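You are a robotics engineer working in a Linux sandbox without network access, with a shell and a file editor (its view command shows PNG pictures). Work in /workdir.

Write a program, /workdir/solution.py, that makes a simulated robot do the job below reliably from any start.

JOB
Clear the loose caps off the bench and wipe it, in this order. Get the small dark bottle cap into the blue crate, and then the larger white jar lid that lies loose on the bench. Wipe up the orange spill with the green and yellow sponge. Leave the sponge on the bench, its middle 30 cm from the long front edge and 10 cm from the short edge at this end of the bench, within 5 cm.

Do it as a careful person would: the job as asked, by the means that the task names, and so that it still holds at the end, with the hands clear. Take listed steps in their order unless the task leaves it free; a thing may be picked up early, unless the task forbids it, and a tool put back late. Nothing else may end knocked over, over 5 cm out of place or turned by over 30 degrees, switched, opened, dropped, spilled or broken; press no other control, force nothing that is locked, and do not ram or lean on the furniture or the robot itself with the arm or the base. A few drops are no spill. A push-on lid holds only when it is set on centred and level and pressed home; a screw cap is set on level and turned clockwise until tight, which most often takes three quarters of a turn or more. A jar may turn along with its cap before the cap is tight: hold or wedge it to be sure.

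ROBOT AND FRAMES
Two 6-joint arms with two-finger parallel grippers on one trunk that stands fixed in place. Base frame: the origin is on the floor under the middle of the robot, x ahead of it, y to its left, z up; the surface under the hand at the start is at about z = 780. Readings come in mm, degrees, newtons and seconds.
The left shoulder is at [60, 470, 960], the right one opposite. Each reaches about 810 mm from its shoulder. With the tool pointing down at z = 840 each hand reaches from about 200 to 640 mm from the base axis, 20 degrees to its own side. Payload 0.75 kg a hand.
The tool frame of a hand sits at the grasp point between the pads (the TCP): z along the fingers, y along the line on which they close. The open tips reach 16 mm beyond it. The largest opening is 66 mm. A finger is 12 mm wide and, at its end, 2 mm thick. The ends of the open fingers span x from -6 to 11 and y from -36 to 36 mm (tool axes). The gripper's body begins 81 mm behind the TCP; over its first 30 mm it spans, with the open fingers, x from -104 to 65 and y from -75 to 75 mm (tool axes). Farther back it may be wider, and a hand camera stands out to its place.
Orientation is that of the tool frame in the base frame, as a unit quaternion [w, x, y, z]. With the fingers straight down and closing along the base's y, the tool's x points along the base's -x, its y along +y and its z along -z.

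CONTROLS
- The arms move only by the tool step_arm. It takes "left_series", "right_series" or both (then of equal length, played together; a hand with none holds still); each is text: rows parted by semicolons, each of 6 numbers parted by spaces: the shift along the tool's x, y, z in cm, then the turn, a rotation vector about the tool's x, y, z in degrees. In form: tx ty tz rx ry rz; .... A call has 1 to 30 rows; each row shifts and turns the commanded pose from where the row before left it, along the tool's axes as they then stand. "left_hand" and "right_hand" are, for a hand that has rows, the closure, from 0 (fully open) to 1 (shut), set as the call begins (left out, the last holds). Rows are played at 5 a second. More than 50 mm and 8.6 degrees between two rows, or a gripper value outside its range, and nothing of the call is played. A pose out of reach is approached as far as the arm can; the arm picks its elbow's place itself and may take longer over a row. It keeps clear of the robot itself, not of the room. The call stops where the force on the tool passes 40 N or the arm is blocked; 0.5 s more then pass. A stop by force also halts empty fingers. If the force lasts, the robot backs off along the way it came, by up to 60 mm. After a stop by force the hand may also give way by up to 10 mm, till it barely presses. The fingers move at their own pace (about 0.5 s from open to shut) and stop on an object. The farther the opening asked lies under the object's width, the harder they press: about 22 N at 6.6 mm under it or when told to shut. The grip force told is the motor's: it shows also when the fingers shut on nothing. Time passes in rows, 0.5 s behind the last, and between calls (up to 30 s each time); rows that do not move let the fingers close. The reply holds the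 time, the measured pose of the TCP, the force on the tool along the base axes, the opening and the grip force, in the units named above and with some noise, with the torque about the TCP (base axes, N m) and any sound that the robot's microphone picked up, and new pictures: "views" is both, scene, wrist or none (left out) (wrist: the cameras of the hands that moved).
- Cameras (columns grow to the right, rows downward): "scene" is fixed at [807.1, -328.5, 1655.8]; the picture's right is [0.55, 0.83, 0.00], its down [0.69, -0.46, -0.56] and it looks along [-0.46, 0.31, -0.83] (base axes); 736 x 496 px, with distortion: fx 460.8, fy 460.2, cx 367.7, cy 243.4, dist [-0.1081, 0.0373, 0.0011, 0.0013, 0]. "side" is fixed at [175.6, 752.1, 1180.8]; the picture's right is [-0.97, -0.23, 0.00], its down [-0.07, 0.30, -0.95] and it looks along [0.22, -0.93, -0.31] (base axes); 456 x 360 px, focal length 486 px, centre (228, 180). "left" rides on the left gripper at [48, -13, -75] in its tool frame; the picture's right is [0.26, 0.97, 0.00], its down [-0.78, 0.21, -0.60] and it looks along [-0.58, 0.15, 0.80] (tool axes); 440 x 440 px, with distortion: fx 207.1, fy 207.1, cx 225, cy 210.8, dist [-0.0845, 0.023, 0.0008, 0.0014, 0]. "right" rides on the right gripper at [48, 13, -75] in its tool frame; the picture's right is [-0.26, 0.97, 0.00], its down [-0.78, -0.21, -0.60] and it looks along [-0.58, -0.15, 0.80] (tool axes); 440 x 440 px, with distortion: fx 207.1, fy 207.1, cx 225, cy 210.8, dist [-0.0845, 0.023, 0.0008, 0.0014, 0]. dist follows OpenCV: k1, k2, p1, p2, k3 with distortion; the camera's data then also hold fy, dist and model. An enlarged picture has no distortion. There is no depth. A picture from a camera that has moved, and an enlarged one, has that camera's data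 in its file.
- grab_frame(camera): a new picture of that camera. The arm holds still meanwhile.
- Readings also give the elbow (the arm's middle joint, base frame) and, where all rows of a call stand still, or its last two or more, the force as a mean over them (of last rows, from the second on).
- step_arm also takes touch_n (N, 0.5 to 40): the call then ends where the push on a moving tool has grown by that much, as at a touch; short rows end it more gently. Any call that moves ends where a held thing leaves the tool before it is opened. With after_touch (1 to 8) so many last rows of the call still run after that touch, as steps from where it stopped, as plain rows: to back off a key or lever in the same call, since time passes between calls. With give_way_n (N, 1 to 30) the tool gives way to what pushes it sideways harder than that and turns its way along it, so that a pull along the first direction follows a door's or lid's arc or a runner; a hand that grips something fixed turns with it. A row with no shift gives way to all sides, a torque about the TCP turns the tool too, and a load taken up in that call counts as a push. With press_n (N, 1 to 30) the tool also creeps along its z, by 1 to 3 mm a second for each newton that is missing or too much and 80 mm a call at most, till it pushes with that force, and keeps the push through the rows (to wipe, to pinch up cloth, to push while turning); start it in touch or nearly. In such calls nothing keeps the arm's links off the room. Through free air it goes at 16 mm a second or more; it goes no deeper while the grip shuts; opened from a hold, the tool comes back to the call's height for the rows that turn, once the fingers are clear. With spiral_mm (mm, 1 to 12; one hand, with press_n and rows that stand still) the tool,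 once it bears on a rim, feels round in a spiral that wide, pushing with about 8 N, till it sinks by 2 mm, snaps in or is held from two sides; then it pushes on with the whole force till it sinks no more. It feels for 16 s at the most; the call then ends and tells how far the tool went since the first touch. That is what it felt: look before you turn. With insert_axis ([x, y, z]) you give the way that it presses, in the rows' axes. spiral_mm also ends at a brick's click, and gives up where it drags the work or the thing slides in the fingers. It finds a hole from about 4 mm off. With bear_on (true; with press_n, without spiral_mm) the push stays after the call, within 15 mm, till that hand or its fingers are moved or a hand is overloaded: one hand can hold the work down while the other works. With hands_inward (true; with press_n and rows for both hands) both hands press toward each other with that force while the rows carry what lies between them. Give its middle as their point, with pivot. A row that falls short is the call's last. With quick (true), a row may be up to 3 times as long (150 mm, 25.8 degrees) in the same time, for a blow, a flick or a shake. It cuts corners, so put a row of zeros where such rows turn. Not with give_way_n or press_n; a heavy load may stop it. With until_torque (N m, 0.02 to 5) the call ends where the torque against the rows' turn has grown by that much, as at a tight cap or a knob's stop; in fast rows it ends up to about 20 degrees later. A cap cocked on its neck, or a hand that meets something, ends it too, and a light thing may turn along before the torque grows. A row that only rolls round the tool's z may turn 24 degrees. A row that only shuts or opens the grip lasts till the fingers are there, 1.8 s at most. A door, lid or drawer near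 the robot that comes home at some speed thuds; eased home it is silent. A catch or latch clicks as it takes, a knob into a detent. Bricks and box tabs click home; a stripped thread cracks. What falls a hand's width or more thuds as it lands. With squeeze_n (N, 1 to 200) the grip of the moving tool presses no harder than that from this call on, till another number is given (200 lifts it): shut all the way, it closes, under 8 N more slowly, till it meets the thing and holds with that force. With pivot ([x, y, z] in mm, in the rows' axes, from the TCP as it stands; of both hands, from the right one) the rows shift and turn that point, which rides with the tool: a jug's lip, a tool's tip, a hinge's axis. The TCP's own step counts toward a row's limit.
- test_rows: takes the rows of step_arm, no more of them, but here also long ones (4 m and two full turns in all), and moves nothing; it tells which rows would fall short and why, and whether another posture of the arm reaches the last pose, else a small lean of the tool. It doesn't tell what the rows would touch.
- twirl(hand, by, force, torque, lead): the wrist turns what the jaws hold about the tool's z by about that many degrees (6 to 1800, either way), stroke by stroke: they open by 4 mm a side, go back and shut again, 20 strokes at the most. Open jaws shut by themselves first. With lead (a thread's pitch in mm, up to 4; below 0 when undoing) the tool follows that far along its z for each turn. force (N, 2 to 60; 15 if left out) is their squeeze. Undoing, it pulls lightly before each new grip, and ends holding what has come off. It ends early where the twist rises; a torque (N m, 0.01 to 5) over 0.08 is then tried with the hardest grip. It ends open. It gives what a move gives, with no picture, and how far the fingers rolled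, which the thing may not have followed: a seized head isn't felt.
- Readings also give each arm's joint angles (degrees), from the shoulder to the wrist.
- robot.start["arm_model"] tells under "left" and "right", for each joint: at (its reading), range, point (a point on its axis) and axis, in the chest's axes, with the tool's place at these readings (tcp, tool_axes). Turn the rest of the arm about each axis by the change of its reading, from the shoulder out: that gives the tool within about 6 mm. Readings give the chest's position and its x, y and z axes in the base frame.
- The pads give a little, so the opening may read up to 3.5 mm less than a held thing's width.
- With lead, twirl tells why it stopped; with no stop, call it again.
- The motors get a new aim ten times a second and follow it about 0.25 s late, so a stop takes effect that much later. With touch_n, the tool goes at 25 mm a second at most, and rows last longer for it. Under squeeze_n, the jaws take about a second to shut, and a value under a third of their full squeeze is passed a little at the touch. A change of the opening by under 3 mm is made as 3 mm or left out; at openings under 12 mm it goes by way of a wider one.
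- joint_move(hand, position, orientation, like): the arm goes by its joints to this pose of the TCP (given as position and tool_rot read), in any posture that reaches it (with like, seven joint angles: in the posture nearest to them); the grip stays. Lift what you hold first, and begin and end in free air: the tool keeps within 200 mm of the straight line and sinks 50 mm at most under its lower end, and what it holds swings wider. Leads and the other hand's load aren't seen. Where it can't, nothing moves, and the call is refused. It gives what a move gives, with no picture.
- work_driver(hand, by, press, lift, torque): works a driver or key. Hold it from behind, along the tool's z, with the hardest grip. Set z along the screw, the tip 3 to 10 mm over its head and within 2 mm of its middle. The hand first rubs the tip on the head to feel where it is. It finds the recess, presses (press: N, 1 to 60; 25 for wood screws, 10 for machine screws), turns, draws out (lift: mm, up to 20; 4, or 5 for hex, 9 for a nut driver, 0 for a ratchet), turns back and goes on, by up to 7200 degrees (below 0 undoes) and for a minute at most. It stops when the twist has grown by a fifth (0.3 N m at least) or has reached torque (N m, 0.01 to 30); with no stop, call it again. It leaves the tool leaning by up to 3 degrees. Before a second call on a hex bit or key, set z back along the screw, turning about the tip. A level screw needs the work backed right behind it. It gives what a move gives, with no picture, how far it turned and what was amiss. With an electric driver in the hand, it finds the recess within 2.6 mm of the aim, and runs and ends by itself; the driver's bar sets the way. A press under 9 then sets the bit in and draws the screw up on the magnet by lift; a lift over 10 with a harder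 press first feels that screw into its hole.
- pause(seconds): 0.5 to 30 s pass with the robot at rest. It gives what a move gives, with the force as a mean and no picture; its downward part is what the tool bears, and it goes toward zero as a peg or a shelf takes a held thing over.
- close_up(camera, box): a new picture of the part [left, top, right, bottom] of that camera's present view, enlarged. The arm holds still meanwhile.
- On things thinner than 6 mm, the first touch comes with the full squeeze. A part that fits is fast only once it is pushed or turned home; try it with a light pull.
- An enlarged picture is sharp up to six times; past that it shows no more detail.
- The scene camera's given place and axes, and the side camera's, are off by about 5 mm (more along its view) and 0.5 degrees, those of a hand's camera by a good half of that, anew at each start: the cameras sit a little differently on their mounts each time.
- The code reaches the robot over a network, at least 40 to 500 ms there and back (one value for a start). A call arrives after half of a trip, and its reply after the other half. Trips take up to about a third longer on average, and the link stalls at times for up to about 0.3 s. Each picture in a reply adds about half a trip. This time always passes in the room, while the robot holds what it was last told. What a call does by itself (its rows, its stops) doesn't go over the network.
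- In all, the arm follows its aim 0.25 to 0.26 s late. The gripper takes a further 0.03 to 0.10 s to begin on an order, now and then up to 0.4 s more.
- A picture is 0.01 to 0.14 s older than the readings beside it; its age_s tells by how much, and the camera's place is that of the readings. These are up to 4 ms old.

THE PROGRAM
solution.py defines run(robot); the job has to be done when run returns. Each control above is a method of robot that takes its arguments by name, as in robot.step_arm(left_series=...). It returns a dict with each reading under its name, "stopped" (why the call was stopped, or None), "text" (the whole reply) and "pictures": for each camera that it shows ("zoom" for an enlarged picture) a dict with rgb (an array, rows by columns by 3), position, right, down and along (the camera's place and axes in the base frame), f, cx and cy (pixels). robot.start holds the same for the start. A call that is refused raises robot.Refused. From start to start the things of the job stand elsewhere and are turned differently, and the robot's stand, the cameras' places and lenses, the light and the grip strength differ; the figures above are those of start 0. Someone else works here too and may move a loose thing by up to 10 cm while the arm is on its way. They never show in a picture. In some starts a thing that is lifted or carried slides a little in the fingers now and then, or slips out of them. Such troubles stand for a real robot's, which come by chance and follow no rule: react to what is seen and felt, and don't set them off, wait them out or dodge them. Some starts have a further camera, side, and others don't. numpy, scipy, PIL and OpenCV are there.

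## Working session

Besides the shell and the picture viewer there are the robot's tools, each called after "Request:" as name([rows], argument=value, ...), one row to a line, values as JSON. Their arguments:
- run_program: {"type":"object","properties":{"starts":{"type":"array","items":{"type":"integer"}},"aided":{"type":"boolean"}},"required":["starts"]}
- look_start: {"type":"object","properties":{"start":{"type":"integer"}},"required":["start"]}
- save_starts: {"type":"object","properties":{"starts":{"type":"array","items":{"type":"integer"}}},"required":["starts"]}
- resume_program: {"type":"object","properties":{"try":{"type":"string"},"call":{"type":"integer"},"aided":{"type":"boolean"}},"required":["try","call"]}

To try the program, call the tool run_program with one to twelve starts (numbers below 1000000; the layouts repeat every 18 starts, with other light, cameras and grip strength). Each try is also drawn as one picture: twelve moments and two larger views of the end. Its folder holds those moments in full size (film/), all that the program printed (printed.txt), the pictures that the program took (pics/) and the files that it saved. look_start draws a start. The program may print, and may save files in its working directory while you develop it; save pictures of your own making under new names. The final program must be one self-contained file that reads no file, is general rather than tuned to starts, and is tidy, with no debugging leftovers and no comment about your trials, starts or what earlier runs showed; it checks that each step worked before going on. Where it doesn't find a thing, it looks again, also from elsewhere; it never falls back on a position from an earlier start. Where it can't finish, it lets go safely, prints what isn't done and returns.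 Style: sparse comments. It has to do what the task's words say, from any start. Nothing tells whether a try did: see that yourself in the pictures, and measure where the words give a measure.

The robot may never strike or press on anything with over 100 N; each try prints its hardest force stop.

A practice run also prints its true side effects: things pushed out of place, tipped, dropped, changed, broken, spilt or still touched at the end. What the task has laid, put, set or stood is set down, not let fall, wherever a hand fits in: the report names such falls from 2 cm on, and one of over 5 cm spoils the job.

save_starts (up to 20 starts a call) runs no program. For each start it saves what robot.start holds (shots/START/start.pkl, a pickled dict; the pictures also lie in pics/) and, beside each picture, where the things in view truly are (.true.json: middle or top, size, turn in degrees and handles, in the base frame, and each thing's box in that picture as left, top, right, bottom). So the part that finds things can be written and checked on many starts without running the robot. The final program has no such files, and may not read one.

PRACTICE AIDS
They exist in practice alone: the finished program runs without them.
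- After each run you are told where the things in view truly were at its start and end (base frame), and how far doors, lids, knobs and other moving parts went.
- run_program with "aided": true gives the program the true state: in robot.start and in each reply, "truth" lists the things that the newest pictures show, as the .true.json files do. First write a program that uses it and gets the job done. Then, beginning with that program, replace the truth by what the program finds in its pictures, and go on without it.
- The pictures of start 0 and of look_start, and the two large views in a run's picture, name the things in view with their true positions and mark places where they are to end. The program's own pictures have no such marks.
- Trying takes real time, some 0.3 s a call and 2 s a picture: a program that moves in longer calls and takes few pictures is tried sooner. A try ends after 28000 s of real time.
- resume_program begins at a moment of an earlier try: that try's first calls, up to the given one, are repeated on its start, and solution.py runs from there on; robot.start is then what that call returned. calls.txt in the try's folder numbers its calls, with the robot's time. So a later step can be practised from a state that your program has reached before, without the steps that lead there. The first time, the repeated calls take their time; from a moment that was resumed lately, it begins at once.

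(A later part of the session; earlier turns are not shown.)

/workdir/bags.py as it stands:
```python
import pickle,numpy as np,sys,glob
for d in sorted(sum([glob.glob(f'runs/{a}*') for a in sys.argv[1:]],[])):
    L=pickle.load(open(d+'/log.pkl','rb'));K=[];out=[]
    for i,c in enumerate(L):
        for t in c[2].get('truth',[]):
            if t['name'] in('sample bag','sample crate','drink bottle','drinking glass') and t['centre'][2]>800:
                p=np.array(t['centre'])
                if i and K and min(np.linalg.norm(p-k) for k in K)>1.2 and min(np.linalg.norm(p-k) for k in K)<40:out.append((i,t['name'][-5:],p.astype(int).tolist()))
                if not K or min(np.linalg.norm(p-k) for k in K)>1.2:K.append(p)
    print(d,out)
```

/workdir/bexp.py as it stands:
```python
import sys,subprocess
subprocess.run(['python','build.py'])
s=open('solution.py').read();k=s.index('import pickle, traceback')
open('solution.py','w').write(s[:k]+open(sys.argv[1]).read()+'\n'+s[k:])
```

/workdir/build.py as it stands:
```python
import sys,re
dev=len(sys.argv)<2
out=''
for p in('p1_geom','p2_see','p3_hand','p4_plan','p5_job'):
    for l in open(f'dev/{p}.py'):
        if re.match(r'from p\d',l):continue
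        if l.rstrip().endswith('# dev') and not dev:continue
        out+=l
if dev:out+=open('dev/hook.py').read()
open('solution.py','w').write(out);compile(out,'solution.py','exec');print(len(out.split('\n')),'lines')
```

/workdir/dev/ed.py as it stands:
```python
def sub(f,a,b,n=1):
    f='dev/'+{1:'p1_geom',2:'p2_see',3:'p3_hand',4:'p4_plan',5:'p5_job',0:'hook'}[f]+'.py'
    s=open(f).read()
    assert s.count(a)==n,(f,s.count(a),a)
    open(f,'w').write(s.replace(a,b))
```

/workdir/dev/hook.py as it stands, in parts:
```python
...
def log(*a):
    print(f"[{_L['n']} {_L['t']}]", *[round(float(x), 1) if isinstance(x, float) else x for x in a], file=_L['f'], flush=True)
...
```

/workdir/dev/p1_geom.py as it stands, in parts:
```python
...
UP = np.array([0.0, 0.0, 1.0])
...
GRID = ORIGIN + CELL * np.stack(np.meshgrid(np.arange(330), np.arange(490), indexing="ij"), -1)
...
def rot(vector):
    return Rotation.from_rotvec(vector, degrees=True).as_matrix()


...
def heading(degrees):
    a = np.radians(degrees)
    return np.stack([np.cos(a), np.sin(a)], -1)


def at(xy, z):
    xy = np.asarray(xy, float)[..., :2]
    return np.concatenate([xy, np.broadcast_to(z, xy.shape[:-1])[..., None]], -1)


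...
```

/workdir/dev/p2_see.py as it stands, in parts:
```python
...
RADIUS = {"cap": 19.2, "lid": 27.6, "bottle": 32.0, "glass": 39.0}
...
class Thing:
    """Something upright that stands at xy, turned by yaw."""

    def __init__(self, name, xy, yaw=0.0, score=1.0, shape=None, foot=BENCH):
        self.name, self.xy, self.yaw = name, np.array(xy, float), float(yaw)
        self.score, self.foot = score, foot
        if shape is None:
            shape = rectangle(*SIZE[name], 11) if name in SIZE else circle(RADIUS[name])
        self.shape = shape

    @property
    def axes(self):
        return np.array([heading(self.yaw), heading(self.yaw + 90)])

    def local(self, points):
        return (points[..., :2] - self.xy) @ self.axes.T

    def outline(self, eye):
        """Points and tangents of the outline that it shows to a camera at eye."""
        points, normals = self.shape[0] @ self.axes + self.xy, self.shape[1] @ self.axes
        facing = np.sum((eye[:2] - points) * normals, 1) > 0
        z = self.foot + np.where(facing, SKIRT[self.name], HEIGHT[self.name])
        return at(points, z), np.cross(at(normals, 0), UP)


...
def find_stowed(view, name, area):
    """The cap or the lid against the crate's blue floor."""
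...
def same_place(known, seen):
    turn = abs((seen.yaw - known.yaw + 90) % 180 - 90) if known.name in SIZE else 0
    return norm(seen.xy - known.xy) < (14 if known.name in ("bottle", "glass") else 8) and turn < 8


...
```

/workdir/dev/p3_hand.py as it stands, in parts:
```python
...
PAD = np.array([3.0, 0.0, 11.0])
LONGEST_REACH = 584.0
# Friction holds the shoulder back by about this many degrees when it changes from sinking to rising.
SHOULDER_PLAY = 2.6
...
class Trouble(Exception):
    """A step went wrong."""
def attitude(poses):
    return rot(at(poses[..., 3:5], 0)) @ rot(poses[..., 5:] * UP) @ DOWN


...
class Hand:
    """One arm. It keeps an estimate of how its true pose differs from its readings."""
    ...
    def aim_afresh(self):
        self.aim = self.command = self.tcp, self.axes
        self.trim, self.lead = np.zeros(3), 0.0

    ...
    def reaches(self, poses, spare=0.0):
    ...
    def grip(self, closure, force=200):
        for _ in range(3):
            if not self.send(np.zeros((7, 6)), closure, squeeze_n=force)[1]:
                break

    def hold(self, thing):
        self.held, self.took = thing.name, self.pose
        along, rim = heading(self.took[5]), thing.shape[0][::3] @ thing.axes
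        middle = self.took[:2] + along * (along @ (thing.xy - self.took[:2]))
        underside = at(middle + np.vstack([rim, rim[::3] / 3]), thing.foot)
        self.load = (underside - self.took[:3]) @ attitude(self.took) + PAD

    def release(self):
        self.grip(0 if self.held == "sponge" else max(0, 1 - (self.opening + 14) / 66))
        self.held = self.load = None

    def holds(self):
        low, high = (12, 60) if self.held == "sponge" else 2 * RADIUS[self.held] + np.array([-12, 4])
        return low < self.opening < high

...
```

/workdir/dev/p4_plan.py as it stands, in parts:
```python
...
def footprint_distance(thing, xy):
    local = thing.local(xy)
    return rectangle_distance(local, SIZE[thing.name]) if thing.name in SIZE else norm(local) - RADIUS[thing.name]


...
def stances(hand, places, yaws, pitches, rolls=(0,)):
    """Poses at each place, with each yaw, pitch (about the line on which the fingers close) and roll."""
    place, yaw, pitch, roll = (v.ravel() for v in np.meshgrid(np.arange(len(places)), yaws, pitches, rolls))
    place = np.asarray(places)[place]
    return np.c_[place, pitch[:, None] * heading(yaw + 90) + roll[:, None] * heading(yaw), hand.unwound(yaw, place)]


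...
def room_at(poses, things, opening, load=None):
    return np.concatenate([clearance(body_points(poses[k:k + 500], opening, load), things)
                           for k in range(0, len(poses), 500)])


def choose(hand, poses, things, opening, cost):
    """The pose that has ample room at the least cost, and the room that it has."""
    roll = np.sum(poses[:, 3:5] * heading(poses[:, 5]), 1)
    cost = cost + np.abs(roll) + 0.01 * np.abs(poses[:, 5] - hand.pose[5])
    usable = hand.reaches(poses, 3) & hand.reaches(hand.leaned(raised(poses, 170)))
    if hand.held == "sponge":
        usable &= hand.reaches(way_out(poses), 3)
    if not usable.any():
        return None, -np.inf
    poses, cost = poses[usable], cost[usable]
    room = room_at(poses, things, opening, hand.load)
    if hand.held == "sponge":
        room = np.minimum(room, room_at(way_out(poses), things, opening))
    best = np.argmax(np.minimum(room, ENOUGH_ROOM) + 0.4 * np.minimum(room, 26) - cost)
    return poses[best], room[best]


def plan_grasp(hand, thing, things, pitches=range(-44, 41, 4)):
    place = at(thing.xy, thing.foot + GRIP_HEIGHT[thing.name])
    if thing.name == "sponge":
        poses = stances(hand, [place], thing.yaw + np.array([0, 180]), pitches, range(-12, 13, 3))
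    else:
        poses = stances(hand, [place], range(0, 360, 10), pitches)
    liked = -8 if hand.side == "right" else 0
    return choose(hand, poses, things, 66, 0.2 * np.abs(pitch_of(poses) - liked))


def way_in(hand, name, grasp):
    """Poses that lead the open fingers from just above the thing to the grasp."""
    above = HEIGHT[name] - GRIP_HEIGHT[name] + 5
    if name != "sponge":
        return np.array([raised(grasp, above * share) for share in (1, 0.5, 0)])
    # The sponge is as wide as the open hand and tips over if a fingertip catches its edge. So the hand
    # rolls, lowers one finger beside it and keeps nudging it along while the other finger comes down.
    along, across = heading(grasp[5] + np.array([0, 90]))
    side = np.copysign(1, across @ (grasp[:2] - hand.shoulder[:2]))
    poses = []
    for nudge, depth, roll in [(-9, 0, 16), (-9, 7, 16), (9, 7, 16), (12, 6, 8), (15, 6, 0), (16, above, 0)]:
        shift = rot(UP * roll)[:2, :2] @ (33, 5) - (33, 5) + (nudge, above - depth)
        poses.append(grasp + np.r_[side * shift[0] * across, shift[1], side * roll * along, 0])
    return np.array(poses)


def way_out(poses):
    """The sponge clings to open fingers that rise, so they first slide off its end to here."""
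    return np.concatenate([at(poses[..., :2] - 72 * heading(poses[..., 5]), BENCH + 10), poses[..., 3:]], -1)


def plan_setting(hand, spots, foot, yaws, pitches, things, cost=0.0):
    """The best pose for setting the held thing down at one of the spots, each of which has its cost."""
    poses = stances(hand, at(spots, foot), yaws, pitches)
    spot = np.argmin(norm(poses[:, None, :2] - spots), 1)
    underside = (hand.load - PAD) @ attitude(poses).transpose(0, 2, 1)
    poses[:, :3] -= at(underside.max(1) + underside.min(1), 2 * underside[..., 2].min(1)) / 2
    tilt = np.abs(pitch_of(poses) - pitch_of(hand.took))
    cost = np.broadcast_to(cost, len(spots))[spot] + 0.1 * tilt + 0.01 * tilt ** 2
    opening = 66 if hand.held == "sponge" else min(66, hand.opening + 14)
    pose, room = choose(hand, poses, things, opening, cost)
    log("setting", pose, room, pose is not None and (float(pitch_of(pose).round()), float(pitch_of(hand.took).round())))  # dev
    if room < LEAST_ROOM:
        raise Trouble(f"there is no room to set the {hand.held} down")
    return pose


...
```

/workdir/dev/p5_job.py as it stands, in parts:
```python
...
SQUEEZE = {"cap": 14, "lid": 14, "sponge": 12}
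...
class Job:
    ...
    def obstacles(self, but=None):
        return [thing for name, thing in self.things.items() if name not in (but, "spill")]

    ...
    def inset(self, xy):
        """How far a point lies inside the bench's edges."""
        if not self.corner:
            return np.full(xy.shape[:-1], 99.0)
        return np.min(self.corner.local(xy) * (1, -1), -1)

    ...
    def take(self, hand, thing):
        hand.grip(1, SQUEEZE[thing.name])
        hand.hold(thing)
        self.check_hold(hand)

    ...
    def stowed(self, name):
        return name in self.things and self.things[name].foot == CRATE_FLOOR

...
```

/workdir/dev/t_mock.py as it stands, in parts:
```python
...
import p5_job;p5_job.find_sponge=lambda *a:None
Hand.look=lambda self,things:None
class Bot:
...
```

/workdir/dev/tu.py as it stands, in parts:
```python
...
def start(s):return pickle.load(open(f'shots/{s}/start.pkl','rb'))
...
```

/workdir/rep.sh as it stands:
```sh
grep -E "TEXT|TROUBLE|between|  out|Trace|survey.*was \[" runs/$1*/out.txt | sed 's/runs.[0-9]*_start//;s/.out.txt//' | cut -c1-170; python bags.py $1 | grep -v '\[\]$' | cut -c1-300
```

Request:
run_program(starts=[34,35,39,40,44,47], aided=true)

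```text
start 34: the program ran to its end; ended at 295 s after 124 calls; force stops 0; side effects: none; picture: runs/013_start34/film.png
truly, at the start (base frame, mm): lid middle [350.0, -20.0, 788.0], turned -90.0 degrees; sample crate middle [405.0, -192.0, 830.0], turned -95.0 degrees; lid middle [490.0, -20.0, 787.0], turned -90.0 degrees; sponge middle [337.0, 178.0, 796.0]; lab bench middle [727.0, -1615.0, 390.0], turned -90.0 degrees; sample bag middle [486.0, -133.0, 845.0], turned -5.0 degrees; sample bag middle [491.0, -147.0, 848.0], turned -5.0 degrees; sample bag middle [481.0, -182.0, 845.0], turned -5.0 degrees; sample bag middle [494.0, -170.0, 841.0], turned -5.0 degrees; sample bag middle [485.0, -206.0, 837.0], turned -5.0 degrees; sample bag middle [490.0, -219.0, 842.0], turned -5.0 degrees; sample bag middle [476.0, -240.0, 836.0], turned -5.0 degrees; drink bottle middle [650.0, -126.0, 892.0], turned 161.0 degrees
truly, at the end (base frame, mm): lid middle [374.0, -203.0, 792.0], turned -32.0 degrees; sample crate middle [405.0, -192.0, 830.0], turned -95.0 degrees; lid middle [317.0, -182.0, 791.0], turned 120.0 degrees; sponge middle [548.0, 172.0, 796.0]; lab bench middle [727.0, -1615.0, 390.0], turned -90.0 degrees; sample bag middle [338.0, -492.0, 783.0], turned 2.0 degrees; sample bag middle [382.0, -538.0, 790.0], turned -6.0 degrees; sample bag middle [411.0, -495.0, 783.0], turned 2.0 degrees; sample bag middle [476.0, -240.0, 836.0], turned -5.0 degrees; sample bag middle [490.0, -219.0, 842.0], turned -5.0 degrees; sample bag middle [485.0, -206.0, 837.0], turned -5.0 degrees; sample bag middle [481.0, -182.0, 845.0], turned -5.0 degrees; sample bag middle [494.0, -170.0, 841.0], turned -5.0 degrees; test order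 form middle [524.0, -460.0, 780.0], its own corners [[494.0, -564.0, 780.0], [612.0, -523.0, 780.0], [554.0, -356.0, 780.0], [436.0, -397.0, 780.0]], 100% lying open; sample bag middle [491.0, -147.0, 848.0], turned -5.0 degrees; sample bag middle [486.0, -133.0, 845.0], turned -5.0 degrees
Done.

start 35: the program ran to its end; ended at 333 s after 130 calls; force stops 0; side effects: none; picture: runs/013_start35/film.png
truly, at the start (base frame, mm): lid middle [350.0, -20.0, 788.0], turned -90.0 degrees; sample crate middle [384.0, -205.0, 830.0], turned 83.0 degrees; lid middle [490.0, -20.0, 787.0], turned -90.0 degrees; sponge middle [299.0, 221.0, 796.0]; lab bench middle [727.0, -1615.0, 390.0], turned -90.0 degrees; sample bag middle [315.0, -155.0, 836.0], turned 173.0 degrees; sample bag middle [300.0, -176.0, 842.0], turned 173.0 degrees; sample bag middle [304.0, -188.0, 837.0], turned 173.0 degrees; sample bag middle [308.0, -212.0, 845.0], turned 173.0 degrees; sample bag middle [294.0, -224.0, 841.0], turned 173.0 degrees; sample bag middle [297.0, -247.0, 848.0], turned 173.0 degrees; sample bag middle [301.0, -262.0, 845.0], turned 173.0 degrees; drink bottle middle [663.0, -42.0, 892.0], turned -152.0 degrees; drinking glass middle [639.0, 71.0, 838.0], turned -90.0 degrees
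truly, at the end (base frame, mm): lid middle [437.0, -149.0, 792.0], turned 72.0 degrees; sample crate middle [384.0, -205.0, 830.0], turned 83.0 degrees; lid middle [470.0, -215.0, 791.0], turned -32.0 degrees; sponge middle [538.0, 179.0, 796.0]; lab bench middle [727.0, -1615.0, 390.0], turned -90.0 degrees; sample bag middle [301.0, -262.0, 845.0], turned 173.0 degrees; sample bag middle [297.0, -247.0, 848.0], turned 173.0 degrees; sample bag middle [294.0, -224.0, 841.0], turned 173.0 degrees; sample bag middle [308.0, -212.0, 845.0], turned 173.0 degrees; sample bag middle [338.0, -492.0, 783.0], turned 2.0 degrees; sample bag middle [304.0, -188.0, 837.0], turned 173.0 degrees; sample bag middle [300.0, -176.0, 842.0], turned 173.0 degrees; sample bag middle [382.0, -538.0, 790.0], turned -6.0 degrees; sample bag middle [315.0, -155.0, 836.0], turned 173.0 degrees; sample bag middle [411.0, -495.0, 783.0], turned 2.0 degrees; test order form middle [524.0, -460.0, 780.0], its own corners [[494.0, -564.0, 780.0], [612.0, -523.0, 780.0], [554.0, -356.0, 780.0], [436.0, -397.0, 780.0]], 100% lying open
Trouble: something has been moved
Trouble: something has been moved
Done.

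start 39: the program ran to its end; ended at 299 s after 133 calls; force stops 0; side effects: none; picture: runs/013_start39/film.png
truly, at the start (base frame, mm): lid middle [350.0, -20.0, 788.0], turned -90.0 degrees; sample crate middle [415.0, -209.0, 830.0], turned 91.0 degrees; lid middle [490.0, -20.0, 787.0], turned -90.0 degrees; sponge middle [381.0, 212.0, 796.0]; lab bench middle [727.0, -1615.0, 390.0], turned -90.0 degrees; sample bag middle [328.0, -192.0, 842.0], turned -179.0 degrees; sample bag middle [339.0, -169.0, 836.0], turned -179.0 degrees; sample bag middle [334.0, -204.0, 837.0], turned -179.0 degrees; sample bag middle [340.0, -227.0, 845.0], turned -179.0 degrees; sample bag middle [329.0, -240.0, 841.0], turned -179.0 degrees; sample bag middle [335.0, -263.0, 848.0], turned -179.0 degrees; sample bag middle [341.0, -277.0, 845.0], turned -179.0 degrees; drink bottle middle [660.0, -66.0, 892.0], turned -91.0 degrees
truly, at the end (base frame, mm): lid middle [458.0, -147.0, 792.0], turned 61.0 degrees; sample crate middle [415.0, -209.0, 830.0], turned 91.0 degrees; lid middle [498.0, -207.0, 791.0], turned -43.0 degrees; sponge middle [552.0, 172.0, 796.0]; lab bench middle [727.0, -1615.0, 390.0], turned -90.0 degrees; sample bag middle [341.0, -277.0, 845.0], turned -179.0 degrees; sample bag middle [335.0, -263.0, 848.0], turned -179.0 degrees; sample bag middle [329.0, -240.0, 841.0], turned -179.0 degrees; sample bag middle [340.0, -227.0, 845.0], turned -179.0 degrees; sample bag middle [338.0, -492.0, 783.0], turned 2.0 degrees; sample bag middle [334.0, -204.0, 837.0], turned -179.0 degrees; sample bag middle [328.0, -192.0, 842.0], turned -179.0 degrees; sample bag middle [382.0, -538.0, 790.0], turned -6.0 degrees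; sample bag middle [411.0, -495.0, 783.0], turned 2.0 degrees; sample bag middle [339.0, -169.0, 836.0], turned -179.0 degrees; test order form middle [524.0, -460.0, 780.0], its own corners [[494.0, -564.0, 780.0], [612.0, -523.0, 780.0], [554.0, -356.0, 780.0], [436.0, -397.0, 780.0]], 100% lying open
Trouble: something has been moved
Trouble: something has been moved
Trouble: something has been moved
Done.

start 40: the program ran to its end; ended at 235 s after 97 calls; force stops 0; side effects: none; picture: runs/013_start40/film.png
truly, at the start (base frame, mm): lid middle [350.0, -70.0, 788.0], turned -90.0 degrees; sample crate middle [392.0, -259.0, 830.0], turned 75.0 degrees; lid middle [490.0, -70.0, 787.0], turned -90.0 degrees; sponge middle [421.0, 154.0, 796.0]; lab bench middle [727.0, -1665.0, 390.0], turned -90.0 degrees; sample bag middle [313.0, -219.0, 842.0], turned 165.0 degrees; sample bag middle [330.0, -200.0, 836.0], turned 165.0 degrees; sample bag middle [315.0, -256.0, 845.0], turned 165.0 degrees; sample bag middle [315.0, -232.0, 837.0], turned 165.0 degrees; sample bag middle [300.0, -266.0, 841.0], turned 165.0 degrees; sample bag middle [300.0, -289.0, 848.0], turned 165.0 degrees; sample bag middle [302.0, -304.0, 845.0], turned 165.0 degrees
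truly, at the end (base frame, mm): lid middle [455.0, -212.0, 792.0], turned 86.0 degrees; sample crate middle [392.0, -259.0, 830.0], turned 75.0 degrees; lid middle [478.0, -281.0, 791.0], turned 146.0 degrees; sponge middle [546.0, 122.0, 796.0]; lab bench middle [727.0, -1665.0, 390.0], turned -90.0 degrees; sample bag middle [302.0, -304.0, 845.0], turned 165.0 degrees; sample bag middle [300.0, -289.0, 848.0], turned 165.0 degrees; sample bag middle [300.0, -266.0, 841.0], turned 165.0 degrees; sample bag middle [315.0, -256.0, 845.0], turned 165.0 degrees; sample bag middle [315.0, -232.0, 837.0], turned 165.0 degrees; sample bag middle [313.0, -219.0, 842.0], turned 165.0 degrees; sample bag middle [330.0, -200.0, 836.0], turned 165.0 degrees; sample bag middle [338.0, -542.0, 783.0], turned 2.0 degrees; sample bag middle [411.0, -545.0, 783.0], turned 2.0 degrees; sample bag middle [382.0, -588.0, 790.0], turned -6.0 degrees; test order form middle [524.0, -510.0, 780.0], its own corners [[494.0, -614.0, 780.0], [612.0, -573.0, 780.0], [554.0, -406.0, 780.0], [436.0, -447.0, 780.0]], 100% lying open
Done.

start 44: the program ran to its end; ended at 281 s after 121 calls; force stops 0; side effects: none; picture: runs/013_start44/film.png
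truly, at the start (base frame, mm): lid middle [350.0, -20.0, 788.0], turned -90.0 degrees; sample crate middle [421.0, -221.0, 830.0], turned -99.0 degrees; lid middle [490.0, -20.0, 787.0], turned -90.0 degrees; sponge middle [447.0, 179.0, 796.0]; lab bench middle [727.0, -1615.0, 390.0], turned -90.0 degrees; sample bag middle [505.0, -167.0, 845.0], turned -9.0 degrees; sample bag middle [509.0, -182.0, 848.0], turned -9.0 degrees; sample bag middle [498.0, -216.0, 845.0], turned -9.0 degrees; sample bag middle [512.0, -205.0, 841.0], turned -9.0 degrees; sample bag middle [500.0, -240.0, 837.0], turned -9.0 degrees; sample bag middle [504.0, -253.0, 842.0], turned -9.0 degrees; sample bag middle [489.0, -274.0, 836.0], turned -9.0 degrees; drink bottle middle [636.0, -121.0, 892.0], turned 173.0 degrees; drinking glass middle [639.0, 71.0, 838.0], turned -90.0 degrees
truly, at the end (base frame, mm): lid middle [401.0, -232.0, 792.0], turned -50.0 degrees; sample crate middle [421.0, -221.0, 830.0], turned -99.0 degrees; lid middle [335.0, -204.0, 791.0], turned 81.0 degrees; sponge middle [550.0, 169.0, 796.0]; lab bench middle [727.0, -1615.0, 390.0], turned -90.0 degrees; sample bag middle [338.0, -492.0, 783.0], turned 2.0 degrees; sample bag middle [382.0, -538.0, 790.0], turned -6.0 degrees; sample bag middle [411.0, -495.0, 783.0], turned 2.0 degrees; sample bag middle [489.0, -274.0, 836.0], turned -9.0 degrees; sample bag middle [504.0, -253.0, 842.0], turned -9.0 degrees; sample bag middle [500.0, -240.0, 837.0], turned -9.0 degrees; sample bag middle [498.0, -216.0, 845.0], turned -9.0 degrees; test order form middle [524.0, -460.0, 780.0], its own corners [[494.0, -564.0, 780.0], [612.0, -523.0, 780.0], [554.0, -356.0, 780.0], [436.0, -397.0, 780.0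]], 100% lying open; sample bag middle [512.0, -205.0, 841.0], turned -9.0 degrees; sample bag middle [509.0, -182.0, 848.0], turned -9.0 degrees; sample bag middle [505.0, -167.0, 845.0], turned -9.0 degrees
Done.

start 47: the program ran to its end; ended at 270 s after 99 calls; force stops 0; side effects: none; picture: runs/013_start47/film.png
truly, at the start (base frame, mm): lid middle [350.0, -20.0, 788.0], turned -90.0 degrees; sample crate middle [421.0, -221.0, 830.0], turned -99.0 degrees; lid middle [490.0, -20.0, 787.0], turned -90.0 degrees; sponge middle [476.0, 187.0, 796.0]; lab bench middle [727.0, -1615.0, 390.0], turned -90.0 degrees; sample bag middle [505.0, -167.0, 845.0], turned -9.0 degrees; sample bag middle [509.0, -182.0, 848.0], turned -9.0 degrees; sample bag middle [498.0, -216.0, 845.0], turned -9.0 degrees; sample bag middle [512.0, -205.0, 841.0], turned -9.0 degrees; sample bag middle [500.0, -240.0, 837.0], turned -9.0 degrees; sample bag middle [504.0, -253.0, 842.0], turned -9.0 degrees; sample bag middle [489.0, -274.0, 836.0], turned -9.0 degrees; drink bottle middle [607.0, -27.0, 892.0], turned 149.0 degrees; drinking glass middle [639.0, 71.0, 838.0], turned -90.0 degrees
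truly, at the end (base frame, mm): lid middle [360.0, -269.0, 792.0], turned -118.0 degrees; sample crate middle [421.0, -221.0, 830.0], turned -99.0 degrees; lid middle [332.0, -207.0, 791.0], turned 101.0 degrees; sponge middle [548.0, 169.0, 796.0]; lab bench middle [727.0, -1615.0, 390.0], turned -90.0 degrees; sample bag middle [338.0, -492.0, 783.0], turned 2.0 degrees; sample bag middle [382.0, -538.0, 790.0], turned -6.0 degrees; sample bag middle [411.0, -495.0, 783.0], turned 2.0 degrees; sample bag middle [489.0, -274.0, 836.0], turned -9.0 degrees; sample bag middle [504.0, -253.0, 842.0], turned -9.0 degrees; sample bag middle [500.0, -240.0, 837.0], turned -9.0 degrees; sample bag middle [498.0, -216.0, 845.0], turned -9.0 degrees; sample bag middle [512.0, -205.0, 841.0], turned -9.0 degrees; test order form middle [524.0, -460.0, 780.0], its own corners [[493.0, -564.0, 780.0], [612.0, -523.0, 780.0], [554.0, -357.0, 780.0], [436.0, -397.0, 780.0]], 100% lying open; sample bag middle [509.0, -182.0, 848.0], turned -9.0 degrees; sample bag middle [505.0, -167.0, 845.0], turned -9.0 degrees
Done.
```

```bash
cd /workdir && cp solution.py sol_v2_dev.py && sh rep.sh 013; grep -E "survey|corner" runs/013_start3[59]/out.txt | grep -v "was \[" | sed 's/runs.[0-9]*_start//;s/.out.txt//' | cut -c1-150 | grep -E "crate|bottle|glass|corner"
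```

```text
34:[95 214.4]    between [-0.4 -0.7] -0.5 [0.39, 0.41, 0.68, 0.82, 0.5, 0.39, 0.39]
34:[117 282.6]    out (array([-67.1,  -1.8]), 0.7)
35:[33 91.5] survey crate [ 400.8 -198.3] 173.6 0.5 was [ 400.4 -202.9]
35:[34 93.2] TROUBLE something has been moved
35:[75 189.9] survey crate [ 400.4 -202.8] 173.2 0.5 was [ 400.8 -198.3]
35:[76 191.7] TROUBLE something has been moved
35:[101 247.1]    between [ 1.2 -0.4] -2.5 [0.45, 0.48, 0.84, 0.7, 0.38, 0.39, 0.38]
35:[123 318.3]    out (array([52.4,  0. ]), 0.77)
39:[6 18.0] survey crate [ 416.2 -211.3] 181.2 0.6 was [ 416.5 -209.9]
39:[7 19.1] TROUBLE something has been moved
39:[74 165.5] survey crate [ 415.9 -211.7] 181.2 0.5 was [ 416.2 -211.3]
39:[75 166.6] TROUBLE something has been moved
39:[90 197.5] survey crate [ 416.3 -212.2] 181.0 0.6 was [ 415.9 -211.7]
39:[91 198.6] TROUBLE something has been moved
39:[104 221.5]    between [-3.  -0.6] -0.8 [0.43, 0.41, 0.64, 0.77, 0.57, 0.43, 0.38]
39:[126 287.1]    out (array([-67.7,  -2.4]), 0.61)
40:[68 155.9]    between [-2.  -0.6] 2.6 [0.43, 0.43, 0.45, 0.8, 0.79, 0.41, 0.45]
40:[90 221.9]    out None
44:[92 205.5]    between [-3.5 -0.7] 1.2 [0.43, 0.36, 0.46, 0.8, 0.75, 0.43, 0.39]
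44:[114 269.7]    out (array([73.7,  1.8]), 0.64)
47:[72 188.8]    between [ 1.5 -0.6] -0.8 [0.43, 0.38, 0.43, 0.77, 0.62, 0.39, 0.41]
47:[92 255.4]    out (array([-68.1,  -1.9]), 0.98)
35:[1 0] survey crate [ 400.4 -202.9] 173.2 0.5 was None
35:[3 3.8] survey bottle [(array([674., -38.]), 0, 1.48)] was None
35:[3 3.8] survey glass [(array([654.,  70.]), 0, 0.95)] was None
35:[3 3.8] corner (array([275.3, 264.7]), 0.5)
39:[1 0] survey crate [ 416.5 -209.9] 180.8 0.4 was None
39:[3 2.9] survey bottle [(array([662., -68.]), 0, 1.98)] was None
39:[3 2.9] survey glass [(array([642.,  66.]), 0, 1.56)] was None
39:[3 2.9] corner (array([265.7, 260.9]), 0.0)
```

```bash
cd /workdir && cat > /tmp/e.py <<'E'
import sys;sys.path.insert(0,'dev')
from ed import sub
sub(2,"    if same_place(known, still) and seen.score < 1.3 * still.score:","    if same_place(known, seen) or (same_place(known, still) and seen.score < 1.3 * still.score):")
E
python /tmp/e.py && python build.py; grep -E "survey|grasp|setting|margin -" runs/013_start47/out.txt | cut -c1-150
```

```text
1335 lines
[1 0] survey crate [ 426.6 -216.6] 351.5 0.6 was None
[1 0] survey sponge [(array([477.3, 190. ]), 88, 0.91)] was None
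[1 0] survey cap [(array([353.5, -16.8]), 21, 0.94)] was None
[1 0] survey lid [(array([493.6, -15.9]), 12, 1.0)] was None
[3 3.9] survey bottle [(array([614., -18.]), 0, 1.76)] was None
[3 3.9] survey glass [(array([642.,  74.]), 0, 1.28)] was None
[3 3.9] grasp cap right [353.5 -16.8 788.   -7.5  -2.7 -70. ] 27.3
[17 45.6] setting [ 370.2 -269.2  793.2    0.    -0.   -98.5] 12.0 (0.0, -8.0)
[28 72.3] grasp lid right [493.6 -15.9 788.  -10.9 -30.1 -20. ] 27.1
[45 112.0] setting [ 336.2 -203.1  800.2    1.8   11.9  171.5] 23.7 (-12.0, -32.0)
[58 148.9] grasp sponge [477.3 190.  794.    0.    0.   88. ] 80.9
[83 235.8] setting [550.6 169.  798.2  -0.   -2.5   0. ] 29.4 (-3.0, 0.0)
[96 261.4] survey sponge [(array([550.4, 171.2]), -1, 0.7), (array([549.6, 172.9]), 179, 0.96)] was None
```

Request:
run_program(starts=[1001,2006,30012,400015,777777,5050])

```text
start 1001: the program ran to its end; ended at 286 s after 121 calls; force stops 0; side effects: none; picture: runs/014_start1001/film.png
truly, at the start (base frame, mm): lid middle [350.0, -20.0, 788.0], turned -90.0 degrees; sample crate middle [421.0, -221.0, 830.0], turned -99.0 degrees; lid middle [490.0, -20.0, 787.0], turned -90.0 degrees; sponge middle [476.0, 187.0, 796.0]; lab bench middle [727.0, -1615.0, 390.0], turned -90.0 degrees; sample bag middle [505.0, -167.0, 845.0], turned -9.0 degrees; sample bag middle [509.0, -182.0, 848.0], turned -9.0 degrees; sample bag middle [498.0, -216.0, 845.0], turned -9.0 degrees; sample bag middle [512.0, -205.0, 841.0], turned -9.0 degrees; sample bag middle [500.0, -240.0, 837.0], turned -9.0 degrees; sample bag middle [504.0, -253.0, 842.0], turned -9.0 degrees; sample bag middle [489.0, -274.0, 836.0], turned -9.0 degrees; drink bottle middle [607.0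, -27.0, 892.0], turned 149.0 degrees; drinking glass middle [639.0, 71.0, 838.0], turned -90.0 degrees
truly, at the end (base frame, mm): lid middle [364.0, -270.0, 792.0], turned -118.0 degrees; sample crate middle [421.0, -221.0, 830.0], turned -99.0 degrees; lid middle [328.0, -207.0, 791.0], turned 94.0 degrees; sponge middle [542.0, 170.0, 796.0]; lab bench middle [727.0, -1615.0, 390.0], turned -90.0 degrees; sample bag middle [338.0, -492.0, 783.0], turned 2.0 degrees; sample bag middle [382.0, -538.0, 790.0], turned -6.0 degrees; sample bag middle [411.0, -495.0, 783.0], turned 2.0 degrees; sample bag middle [489.0, -274.0, 836.0], turned -9.0 degrees; sample bag middle [504.0, -253.0, 842.0], turned -9.0 degrees; sample bag middle [500.0, -240.0, 837.0], turned -9.0 degrees; sample bag middle [498.0, -216.0, 845.0], turned -9.0 degrees; sample bag middle [512.0, -205.0, 841.0], turned -9.0 degrees; test order form middle [524.0, -460.0, 780.0], its own corners [[494.0, -564.0, 780.0], [612.0, -523.0, 780.0], [554.0, -356.0, 780.0], [436.0, -397.0, 780.0]], 100% lying open; sample bag middle [509.0, -182.0, 848.0], turned -9.0 degrees; sample bag middle [506.0, -167.0, 845.0], turned -9.0 degrees
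Done.

start 2006: the program ran to its end; ended at 299 s after 122 calls; force stops 0; side effects: none; picture: runs/014_start2006/film.png
truly, at the start (base frame, mm): lid middle [350.0, -20.0, 788.0], turned -90.0 degrees; sample crate middle [421.0, -221.0, 830.0], turned -99.0 degrees; lid middle [490.0, -20.0, 787.0], turned -90.0 degrees; sponge middle [447.0, 179.0, 796.0]; lab bench middle [727.0, -1615.0, 390.0], turned -90.0 degrees; sample bag middle [505.0, -167.0, 845.0], turned -9.0 degrees; sample bag middle [509.0, -182.0, 848.0], turned -9.0 degrees; sample bag middle [498.0, -216.0, 845.0], turned -9.0 degrees; sample bag middle [512.0, -205.0, 841.0], turned -9.0 degrees; sample bag middle [500.0, -240.0, 837.0], turned -9.0 degrees; sample bag middle [504.0, -253.0, 842.0], turned -9.0 degrees; sample bag middle [489.0, -274.0, 836.0], turned -9.0 degrees; drinking glass middle [639.0, 71.0, 838.0], turned -90.0 degrees; drink bottle middle [636.0, -121.0, 892.0], turned 173.0 degrees
truly, at the end (base frame, mm): lid middle [365.0, -273.0, 792.0], turned -123.0 degrees; sample crate middle [421.0, -221.0, 830.0], turned -99.0 degrees; lid middle [334.0, -205.0, 791.0], turned 103.0 degrees; sponge middle [551.0, 167.0, 796.0]; lab bench middle [727.0, -1615.0, 390.0], turned -90.0 degrees; sample bag middle [338.0, -492.0, 783.0], turned 2.0 degrees; sample bag middle [382.0, -538.0, 790.0], turned -6.0 degrees; sample bag middle [411.0, -495.0, 783.0], turned 2.0 degrees; sample bag middle [489.0, -274.0, 836.0], turned -9.0 degrees; sample bag middle [504.0, -253.0, 842.0], turned -9.0 degrees; sample bag middle [500.0, -240.0, 837.0], turned -9.0 degrees; sample bag middle [498.0, -216.0, 845.0], turned -9.0 degrees; sample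 bag middle [512.0, -205.0, 841.0], turned -9.0 degrees; sample bag middle [509.0, -182.0, 848.0], turned -9.0 degrees; test order form middle [524.0, -460.0, 780.0], its own corners [[494.0, -564.0, 780.0], [612.0, -523.0, 780.0], [554.0, -356.0, 780.0], [436.0, -397.0, 780.0]], 100% lying open; sample bag middle [505.0, -167.0, 845.0], turned -9.0 degrees
Done.

start 30012: the program ran to its end; ended at 299 s after 122 calls; force stops 0; side effects: none; picture: runs/014_start30012/film.png
truly, at the start (base frame, mm): lid middle [400.0, -20.0, 788.0], turned -90.0 degrees; sample crate middle [475.0, -219.0, 830.0], turned -90.0 degrees; lid middle [540.0, -20.0, 787.0], turned -90.0 degrees; sponge middle [480.0, 228.0, 796.0]; lab bench middle [777.0, -1615.0, 390.0], turned -90.0 degrees; sample bag middle [550.0, -153.0, 845.0], turned 0.0 degrees; sample bag middle [556.0, -167.0, 848.0], turned 0.0 degrees; sample bag middle [550.0, -203.0, 845.0], turned 0.0 degrees; sample bag middle [562.0, -189.0, 841.0], turned 0.0 degrees; sample bag middle [556.0, -226.0, 837.0], turned 0.0 degrees; sample bag middle [562.0, -238.0, 842.0], turned 0.0 degrees; sample bag middle [550.0, -261.0, 836.0], turned 0.0 degrees
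truly, at the end (base frame, mm): lid middle [460.0, -229.0, 792.0], turned -39.0 degrees; sample crate middle [475.0, -219.0, 830.0], turned -90.0 degrees; lid middle [388.0, -219.0, 791.0], turned 86.0 degrees; sponge middle [600.0, 165.0, 796.0]; lab bench middle [777.0, -1615.0, 390.0], turned -90.0 degrees; sample bag middle [388.0, -492.0, 783.0], turned 2.0 degrees; sample bag middle [432.0, -538.0, 790.0], turned -6.0 degrees; sample bag middle [461.0, -495.0, 783.0], turned 2.0 degrees; sample bag middle [550.0, -261.0, 836.0], turned 0.0 degrees; sample bag middle [562.0, -238.0, 842.0], turned 0.0 degrees; sample bag middle [556.0, -226.0, 837.0], turned 0.0 degrees; sample bag middle [550.0, -203.0, 845.0], turned 0.0 degrees; sample bag middle [562.0, -190.0, 841.0], turned 0.0 degrees; sample bag middle [556.0, -167.0, 848.0], turned 0.0 degrees; test order form middle [574.0, -460.0, 780.0], its own corners [[543.0, -564.0, 780.0], [662.0, -523.0, 780.0], [604.0, -357.0, 780.0], [486.0, -397.0, 780.0]], 100% lying open; sample bag middle [550.0, -153.0, 845.0], turned 0.0 degrees
Done.

start 400015: the program ran to its end; ended at 311 s after 122 calls; force stops 0; side effects: none; picture: runs/014_start400015/film.png
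truly, at the start (base frame, mm): lid middle [350.0, -20.0, 788.0], turned -90.0 degrees; sample crate middle [421.0, -221.0, 830.0], turned -99.0 degrees; lid middle [490.0, -20.0, 787.0], turned -90.0 degrees; sponge middle [387.0, 220.0, 796.0]; lab bench middle [727.0, -1615.0, 390.0], turned -90.0 degrees; sample bag middle [505.0, -167.0, 845.0], turned -9.0 degrees; sample bag middle [509.0, -182.0, 848.0], turned -9.0 degrees; sample bag middle [498.0, -216.0, 845.0], turned -9.0 degrees; sample bag middle [512.0, -205.0, 841.0], turned -9.0 degrees; sample bag middle [500.0, -240.0, 837.0], turned -9.0 degrees; sample bag middle [504.0, -253.0, 842.0], turned -9.0 degrees; sample bag middle [489.0, -274.0, 836.0], turned -9.0 degrees; drinking glass middle [639.0, 71.0, 838.0], turned -90.0 degrees
truly, at the end (base frame, mm): lid middle [367.0, -272.0, 792.0], turned -116.0 degrees; sample crate middle [421.0, -221.0, 830.0], turned -99.0 degrees; lid middle [329.0, -205.0, 791.0], turned 70.0 degrees; sponge middle [542.0, 165.0, 796.0]; lab bench middle [727.0, -1615.0, 390.0], turned -90.0 degrees; sample bag middle [338.0, -492.0, 783.0], turned 2.0 degrees; sample bag middle [382.0, -538.0, 790.0], turned -6.0 degrees; sample bag middle [411.0, -495.0, 783.0], turned 2.0 degrees; sample bag middle [489.0, -274.0, 836.0], turned -9.0 degrees; sample bag middle [504.0, -253.0, 842.0], turned -9.0 degrees; sample bag middle [500.0, -240.0, 837.0], turned -9.0 degrees; sample bag middle [498.0, -216.0, 845.0], turned -9.0 degrees; sample bag middle [512.0, -205.0, 841.0], turned -9.0 degrees; test order form middle [524.0, -460.0, 780.0], its own corners [[493.0, -564.0, 780.0], [612.0, -523.0, 780.0], [554.0, -357.0, 780.0], [436.0, -397.0, 780.0]],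 100% lying open; sample bag middle [509.0, -182.0, 848.0], turned -9.0 degrees; sample bag middle [505.0, -167.0, 845.0], turned -9.0 degrees
Done.

start 777777: the program ran to its end; ended at 290 s after 121 calls; force stops 0; side effects: none; picture: runs/014_start777777/film.png
truly, at the start (base frame, mm): lid middle [350.0, 30.0, 788.0], turned -90.0 degrees; sample crate middle [421.0, -171.0, 830.0], turned -99.0 degrees; lid middle [490.0, 30.0, 787.0], turned -90.0 degrees; sponge middle [483.0, 242.0, 796.0]; lab bench middle [727.0, -1565.0, 390.0], turned -90.0 degrees; sample bag middle [505.0, -117.0, 845.0], turned -9.0 degrees; sample bag middle [509.0, -132.0, 848.0], turned -9.0 degrees; sample bag middle [498.0, -166.0, 845.0], turned -9.0 degrees; sample bag middle [512.0, -155.0, 841.0], turned -9.0 degrees; sample bag middle [500.0, -190.0, 837.0], turned -9.0 degrees; sample bag middle [504.0, -203.0, 842.0], turned -9.0 degrees; sample bag middle [489.0, -224.0, 836.0], turned -9.0 degrees; drinking glass middle [639.0, 121.0, 838.0], turned -90.0 degrees; drink bottle middle [669.0, 6.0, 892.0], turned 118.0 degrees
truly, at the end (base frame, mm): lid middle [385.0, -179.0, 792.0], turned -64.0 degrees; sample crate middle [421.0, -171.0, 830.0], turned -99.0 degrees; lid middle [331.0, -158.0, 791.0], turned 46.0 degrees; sponge middle [549.0, 217.0, 796.0]; lab bench middle [727.0, -1565.0, 390.0], turned -90.0 degrees; sample bag middle [338.0, -442.0, 783.0], turned 2.0 degrees; sample bag middle [382.0, -488.0, 790.0], turned -6.0 degrees; sample bag middle [411.0, -445.0, 783.0], turned 2.0 degrees; sample bag middle [489.0, -224.0, 836.0], turned -9.0 degrees; sample bag middle [504.0, -203.0, 842.0], turned -9.0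 degrees; sample bag middle [500.0, -190.0, 837.0], turned -9.0 degrees; sample bag middle [498.0, -166.0, 845.0], turned -9.0 degrees; test order form middle [524.0, -410.0, 780.0], its own corners [[493.0, -514.0, 780.0], [612.0, -473.0, 780.0], [554.0, -307.0, 780.0], [436.0, -347.0, 780.0]], 100% lying open; sample bag middle [512.0, -155.0, 841.0], turned -9.0 degrees; sample bag middle [509.0, -132.0, 848.0], turned -9.0 degrees; sample bag middle [505.0, -117.0, 845.0], turned -9.0 degrees
Done.

start 5050: the program ran to its end; ended at 322 s after 145 calls; force stops 0; side effects: none; picture: runs/014_start5050/film.png
truly, at the start (base frame, mm): lid middle [350.0, 30.0, 788.0], turned -90.0 degrees; sample crate middle [389.0, -164.0, 830.0], turned 83.0 degrees; lid middle [490.0, 30.0, 787.0], turned -90.0 degrees; sponge middle [334.0, 231.0, 796.0]; lab bench middle [727.0, -1565.0, 390.0], turned -90.0 degrees; sample bag middle [305.0, -135.0, 842.0], turned 173.0 degrees; sample bag middle [319.0, -114.0, 836.0], turned 173.0 degrees; sample bag middle [309.0, -148.0, 837.0], turned 173.0 degrees; sample bag middle [313.0, -172.0, 845.0], turned 173.0 degrees; sample bag middle [299.0, -183.0, 841.0], turned 173.0 degrees; sample bag middle [302.0, -207.0, 848.0], turned 173.0 degrees; sample bag middle [307.0, -221.0, 845.0], turned 173.0 degrees; drink bottle middle [604.0, -64.0, 892.0], turned -165.0 degrees; drinking glass middle [639.0, 121.0, 838.0], turned -90.0 degrees
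truly, at the end (base frame, mm): lid middle [427.0, -155.0, 792.0], turned 15.0 degrees; sample crate middle [389.0, -164.0, 830.0], turned 83.0 degrees; lid middle [482.0, -175.0, 791.0], turned -132.0 degrees; sponge middle [547.0, 220.0, 796.0]; lab bench middle [727.0, -1565.0, 390.0], turned -90.0 degrees; sample bag middle [338.0, -442.0, 783.0], turned 2.0 degrees; sample bag middle [307.0, -221.0, 845.0], turned 173.0 degrees; sample bag middle [382.0, -488.0, 790.0], turned -6.0 degrees; sample bag middle [302.0, -207.0, 848.0], turned 173.0 degrees; sample bag middle [411.0, -445.0, 783.0], turned 2.0 degrees; sample bag middle [299.0, -183.0, 841.0], turned 173.0 degrees; sample bag middle [313.0, -172.0, 845.0], turned 173.0 degrees; sample bag middle [309.0, -148.0, 837.0], turned 173.0 degrees; sample bag middle [305.0, -135.0, 842.0], turned 173.0 degrees; sample bag middle [319.0, -114.0, 836.0], turned 173.0 degrees; test order form middle [524.0, -410.0, 780.0], its own corners [[493.0, -514.0, 780.0], [612.0, -473.0, 780.0], [554.0, -307.0, 780.0], [436.0, -347.0, 780.0]], 100% lying open
Done.
```

```bash
cd /workdir && sh rep.sh 014 | grep -v "  out"; cat > /tmp/e.py <<'E'
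import sys;sys.path.insert(0,'dev')
from ed import sub
sub(4,'''def choose(hand, poses, things, opening, cost):
    """The pose that has ample room at the least cost, and the room that it has."""
''','''def choose(hand, poses, passes, things, opening, cost):
    """The pose that has ample room at the least cost, and that room. Each pose has others to pass through."""
''')
sub(4,'''    if hand.held == "sponge":
        usable &= hand.reaches(way_out(poses), 3)
''','''    for others in passes:
        usable &= hand.reaches(others, 3)
''')
sub(4,'''    if hand.held == "sponge":
        room = np.minimum(room, room_at(way_out(poses), things, opening))
''','''    for others in passes:
        room = np.minimum(room, room_at(others[usable], things, opening))
''')
sub(4,'''pitches, range(-12, 13, 3))
    else:
        poses = stances(hand, [place], range(0, 360, 10), pitches)
''','''pitches, range(-12, 13, 3))
        passes = way_in(hand, thing.name, poses)[[1, -1]]
    else:
        poses, passes = stances(hand, [place], range(0, 360, 10), pitches), []
''')
sub(4,"choose(hand, poses, things, 66, 0.2","choose(hand, poses, passes, things, 66, 0.2")
sub(4,'''    opening = 66 if hand.held == "sponge" else min(66, hand.opening + 14)
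    pose, room = choose(hand, poses, things, opening, cost)
''','''    passes = [way_out(poses)] if hand.held == "sponge" else []
    pose, room = choose(hand, poses, passes, things, hand.loose_opening, cost)
''')
sub(3,'''    def release(self):
        self.grip(0 if self.held == "sponge" else max(0, 1 - (self.opening + 14) / 66))
''','''    @property
    def loose_opening(self):
        return WIDE_OPEN if self.held == "sponge" else min(WIDE_OPEN, self.opening + 14)

    def release(self):
        self.grip(1 - self.loose_opening / WIDE_OPEN)
''')
sub(3,"LONGEST_REACH = 584.0\n","WIDE_OPEN = 66.0\nLONGEST_REACH = 584.0\n")
sub(4,"things, 66, 0.2","things, WIDE_OPEN, 0.2")
sub(4,'''    along, across = heading(grasp[5] + np.array([0, 90]))
    side = np.copysign(1, across @ (grasp[:2] - hand.shoulder[:2]))
    poses = []
''','''    along, across = heading(grasp[..., 5]), heading(grasp[..., 5] + 90)
    side = np.copysign(1, np.sum(across * (grasp[..., :2] - hand.shoulder[:2]), -1, keepdims=True))
    tip, poses = (WIDE_OPEN / 2, 5), []
''')
sub(4,'''        shift = rot(UP * roll)[:2, :2] @ (33, 5) - (33, 5) + (nudge, above - depth)
        poses.append(grasp + np.r_[side * shift[0] * across, shift[1], side * roll * along, 0])
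''','''        aside, up = rot(UP * roll)[:2, :2] @ tip - tip + (nudge, above - depth)
        poses.append(grasp + np.concatenate([at(side * aside * across, up), at(side * roll * along, 0)], -1))
''')
E
python /tmp/e.py && python dev/t_mock.py 2 5 8 11 | grep -v "ok=True" | cut -c1-250
```

```text
1001:[94 214.3]    between [ 2.9 -0.8] -2.0 [0.39, 0.39, 0.62, 0.71, 0.61, 0.43, 0.38]
2006:[93 219.1]    between [-3.7 -0.7] 3.0 [0.43, 0.43, 0.71, 0.82, 0.55, 0.34, 0.43]
30012:[93 217.5]    between [-2.1  0.9] -3.0 [0.45, 0.39, 0.41, 0.62, 0.71, 0.41, 0.36]
400015:[95 234.6]    between [-2.4  0.3] -2.0 [0.48, 0.41, 0.38, 0.64, 0.62, 0.43, 0.39]
5050:[118 250.2]    between [ 2.9 -0.7] -2.1 [0.41, 0.43, 0.39, 0.77, 0.62, 0.36, 0.41]
777777:[94 213.3]    between [ 3.  -0.1] -1.2 [0.45, 0.46, 0.41, 0.71, 0.7, 0.39, 0.39]Traceback (most recent call last):
  File "/workdir/dev/t_mock.py", line 59, in <module>
    for s in range(18):go(s,seed)
                       ~~^^^^^^^^
  File "/workdir/dev/t_mock.py", line 45, in go
    ok=j.attempt(j.stow,'cap',tries=1) and j.attempt(j.stow,'lid',tries=1) and j.attempt(j.wipe,tries=1)
                                                                               ~~~~~~~~~^^^^^^^^^^^^^^^^
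  File "/workdir/dev/p5_job.py", line 293, in attempt
    step(*arguments)
    ~~~~^^^^^^^^^^^^
  File "/workdir/dev/p5_job.py", line 379, in wipe
    self.put(hand, pose)
    ~~~~~~~~^^^^^^^^^^^^
  File "/workdir/dev/p5_job.py", line 267, in put
    view = hand.look()
TypeError: <lambda>() missing 1 required positional argument: 'things'
```

```bash
cd /workdir && sed -i 's/Hand.look=lambda self,things:None/Hand.look=lambda self,things=():None/' dev/t_mock.py && cat > /tmp/e.py <<'E'
import sys;sys.path.insert(0,'dev')
from ed import sub
sub(5,'''            for view in views if beside < 60 else ():
                if stowed := find_stowed(view, name, footprint_distance(crate, GRID) < -RADIUS[name]):
                    log("stowed", name, stowed.xy, round(stowed.score, 2))  # dev
                    self.things.setdefault(name, stowed)
''','''            stowed = beside < 60 and find_stowed(views[0], name, footprint_distance(crate, GRID) < -RADIUS[name])
            if stowed:
                log("stowed", name, stowed.xy, round(stowed.score, 2))  # dev
                self.things[name] = stowed
''')
sub(5,'''    def take(self, hand, thing):
        hand.grip(1, SQUEEZE[thing.name])
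        hand.hold(thing)
        self.check_hold(hand)

    @staticmethod
    def check_hold(hand):
        if not hand.holds():
            raise Trouble(f"the {hand.held} is not in the fingers")

''','')
sub(5,"self.take(hand, seen)","hand.take(seen)")
sub(5,"self.take(hand, sponge)","hand.take(sponge)")
sub(5,"            self.check_hold(hand)\n","")
sub(5,"        self.check_hold(hand)\n","",2)
sub(5,'SQUEEZE = {"cap": 14, "lid": 14, "sponge": 12}\n','')
sub(3,"WIDE_OPEN = 66.0\n",'WIDE_OPEN = 66.0\nSQUEEZE = {"cap": 14, "lid": 14, "sponge": 12}\n')
sub(3,'''    def hold(self, thing):
        self.held''','''    def take(self, thing):
        self.grip(1, SQUEEZE[thing.name])
        self.held''')
sub(3,'''@ attitude(self.took) + PAD
''','''@ attitude(self.took) + PAD
        self.check_hold()
''')
sub(3,'''        return low < self.opening < high
''','''        return low < self.opening < high

    def check_hold(self):
        if self.held and not self.holds():
            raise Trouble(f"the {self.held} is not in the fingers")
''')
sub(3,'''            if fault:
                raise Trouble(fault)
''','''            if fault:
                raise Trouble(fault)
            self.check_hold()
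''')
E
python /tmp/e.py && python dev/t_mock.py 2 5 8 11 | grep -v "ok=True" | cut -c1-250
cat > dev/exp5.py <<'E'

_send, _pick, _init = Hand.send, Job.pick, Job.__init__
_F = {}
def _i(self, robot):
    _init(self, robot); g = np.random.default_rng(int(abs(robot.start['left_position'][0]) * 10))
    _F.update(g=g, drop={n: g.uniform(2, 45 if n == 'cap' else 75) for n in ('cap', 'lid', 'sponge')}, shift={'cap', 'lid', 'sponge'})
def _s(self, rows, closure=None, **o):
    n = self.held
    if n in _F['drop'] and closure is None and np.any(rows):
        k = int(_F['drop'][n]); _F['drop'][n] -= len(rows)
        if k < len(rows):
            del _F['drop'][n]
            _send(self, rows[:k + 1]); log('INJECT drop', n, self.pose)
            _send(self, np.zeros((5, 6)), 0)
            if n == 'sponge': _send(self, np.array([[0, 0, -2.5, 0, 0, 0]] * 1 + [[0.] * 6] * 3))
            r, f = _send(self, np.zeros((5, 6)), 1); self.aim_afresh()
            return r, 'the held thing left the tool'
    return _send(self, rows, closure, **o)
_grasp = plan_grasp
_loc = Job.locate
def _l(self, name):
    t = _loc(self, name)
    if name in _F['shift']:
        _F['shift'].discard(name); g = _F['g']; rad = RADIUS.get(name, 45)
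        while 1:
            xy = t.xy + heading(g.uniform(0, 360)) * g.uniform(15, 100)
            if self.inset(xy) > rad and all(footprint_distance(o, xy) > rad + 3 for o in self.obstacles(name)): break
        log('INJECT shift', name, xy - t.xy); t.xy = xy
    return t
Hand.send, Job.__init__, Job.locate = _s, _i, _l
E
python bexp.py dev/exp5.py
```

```text
1335 lines
```

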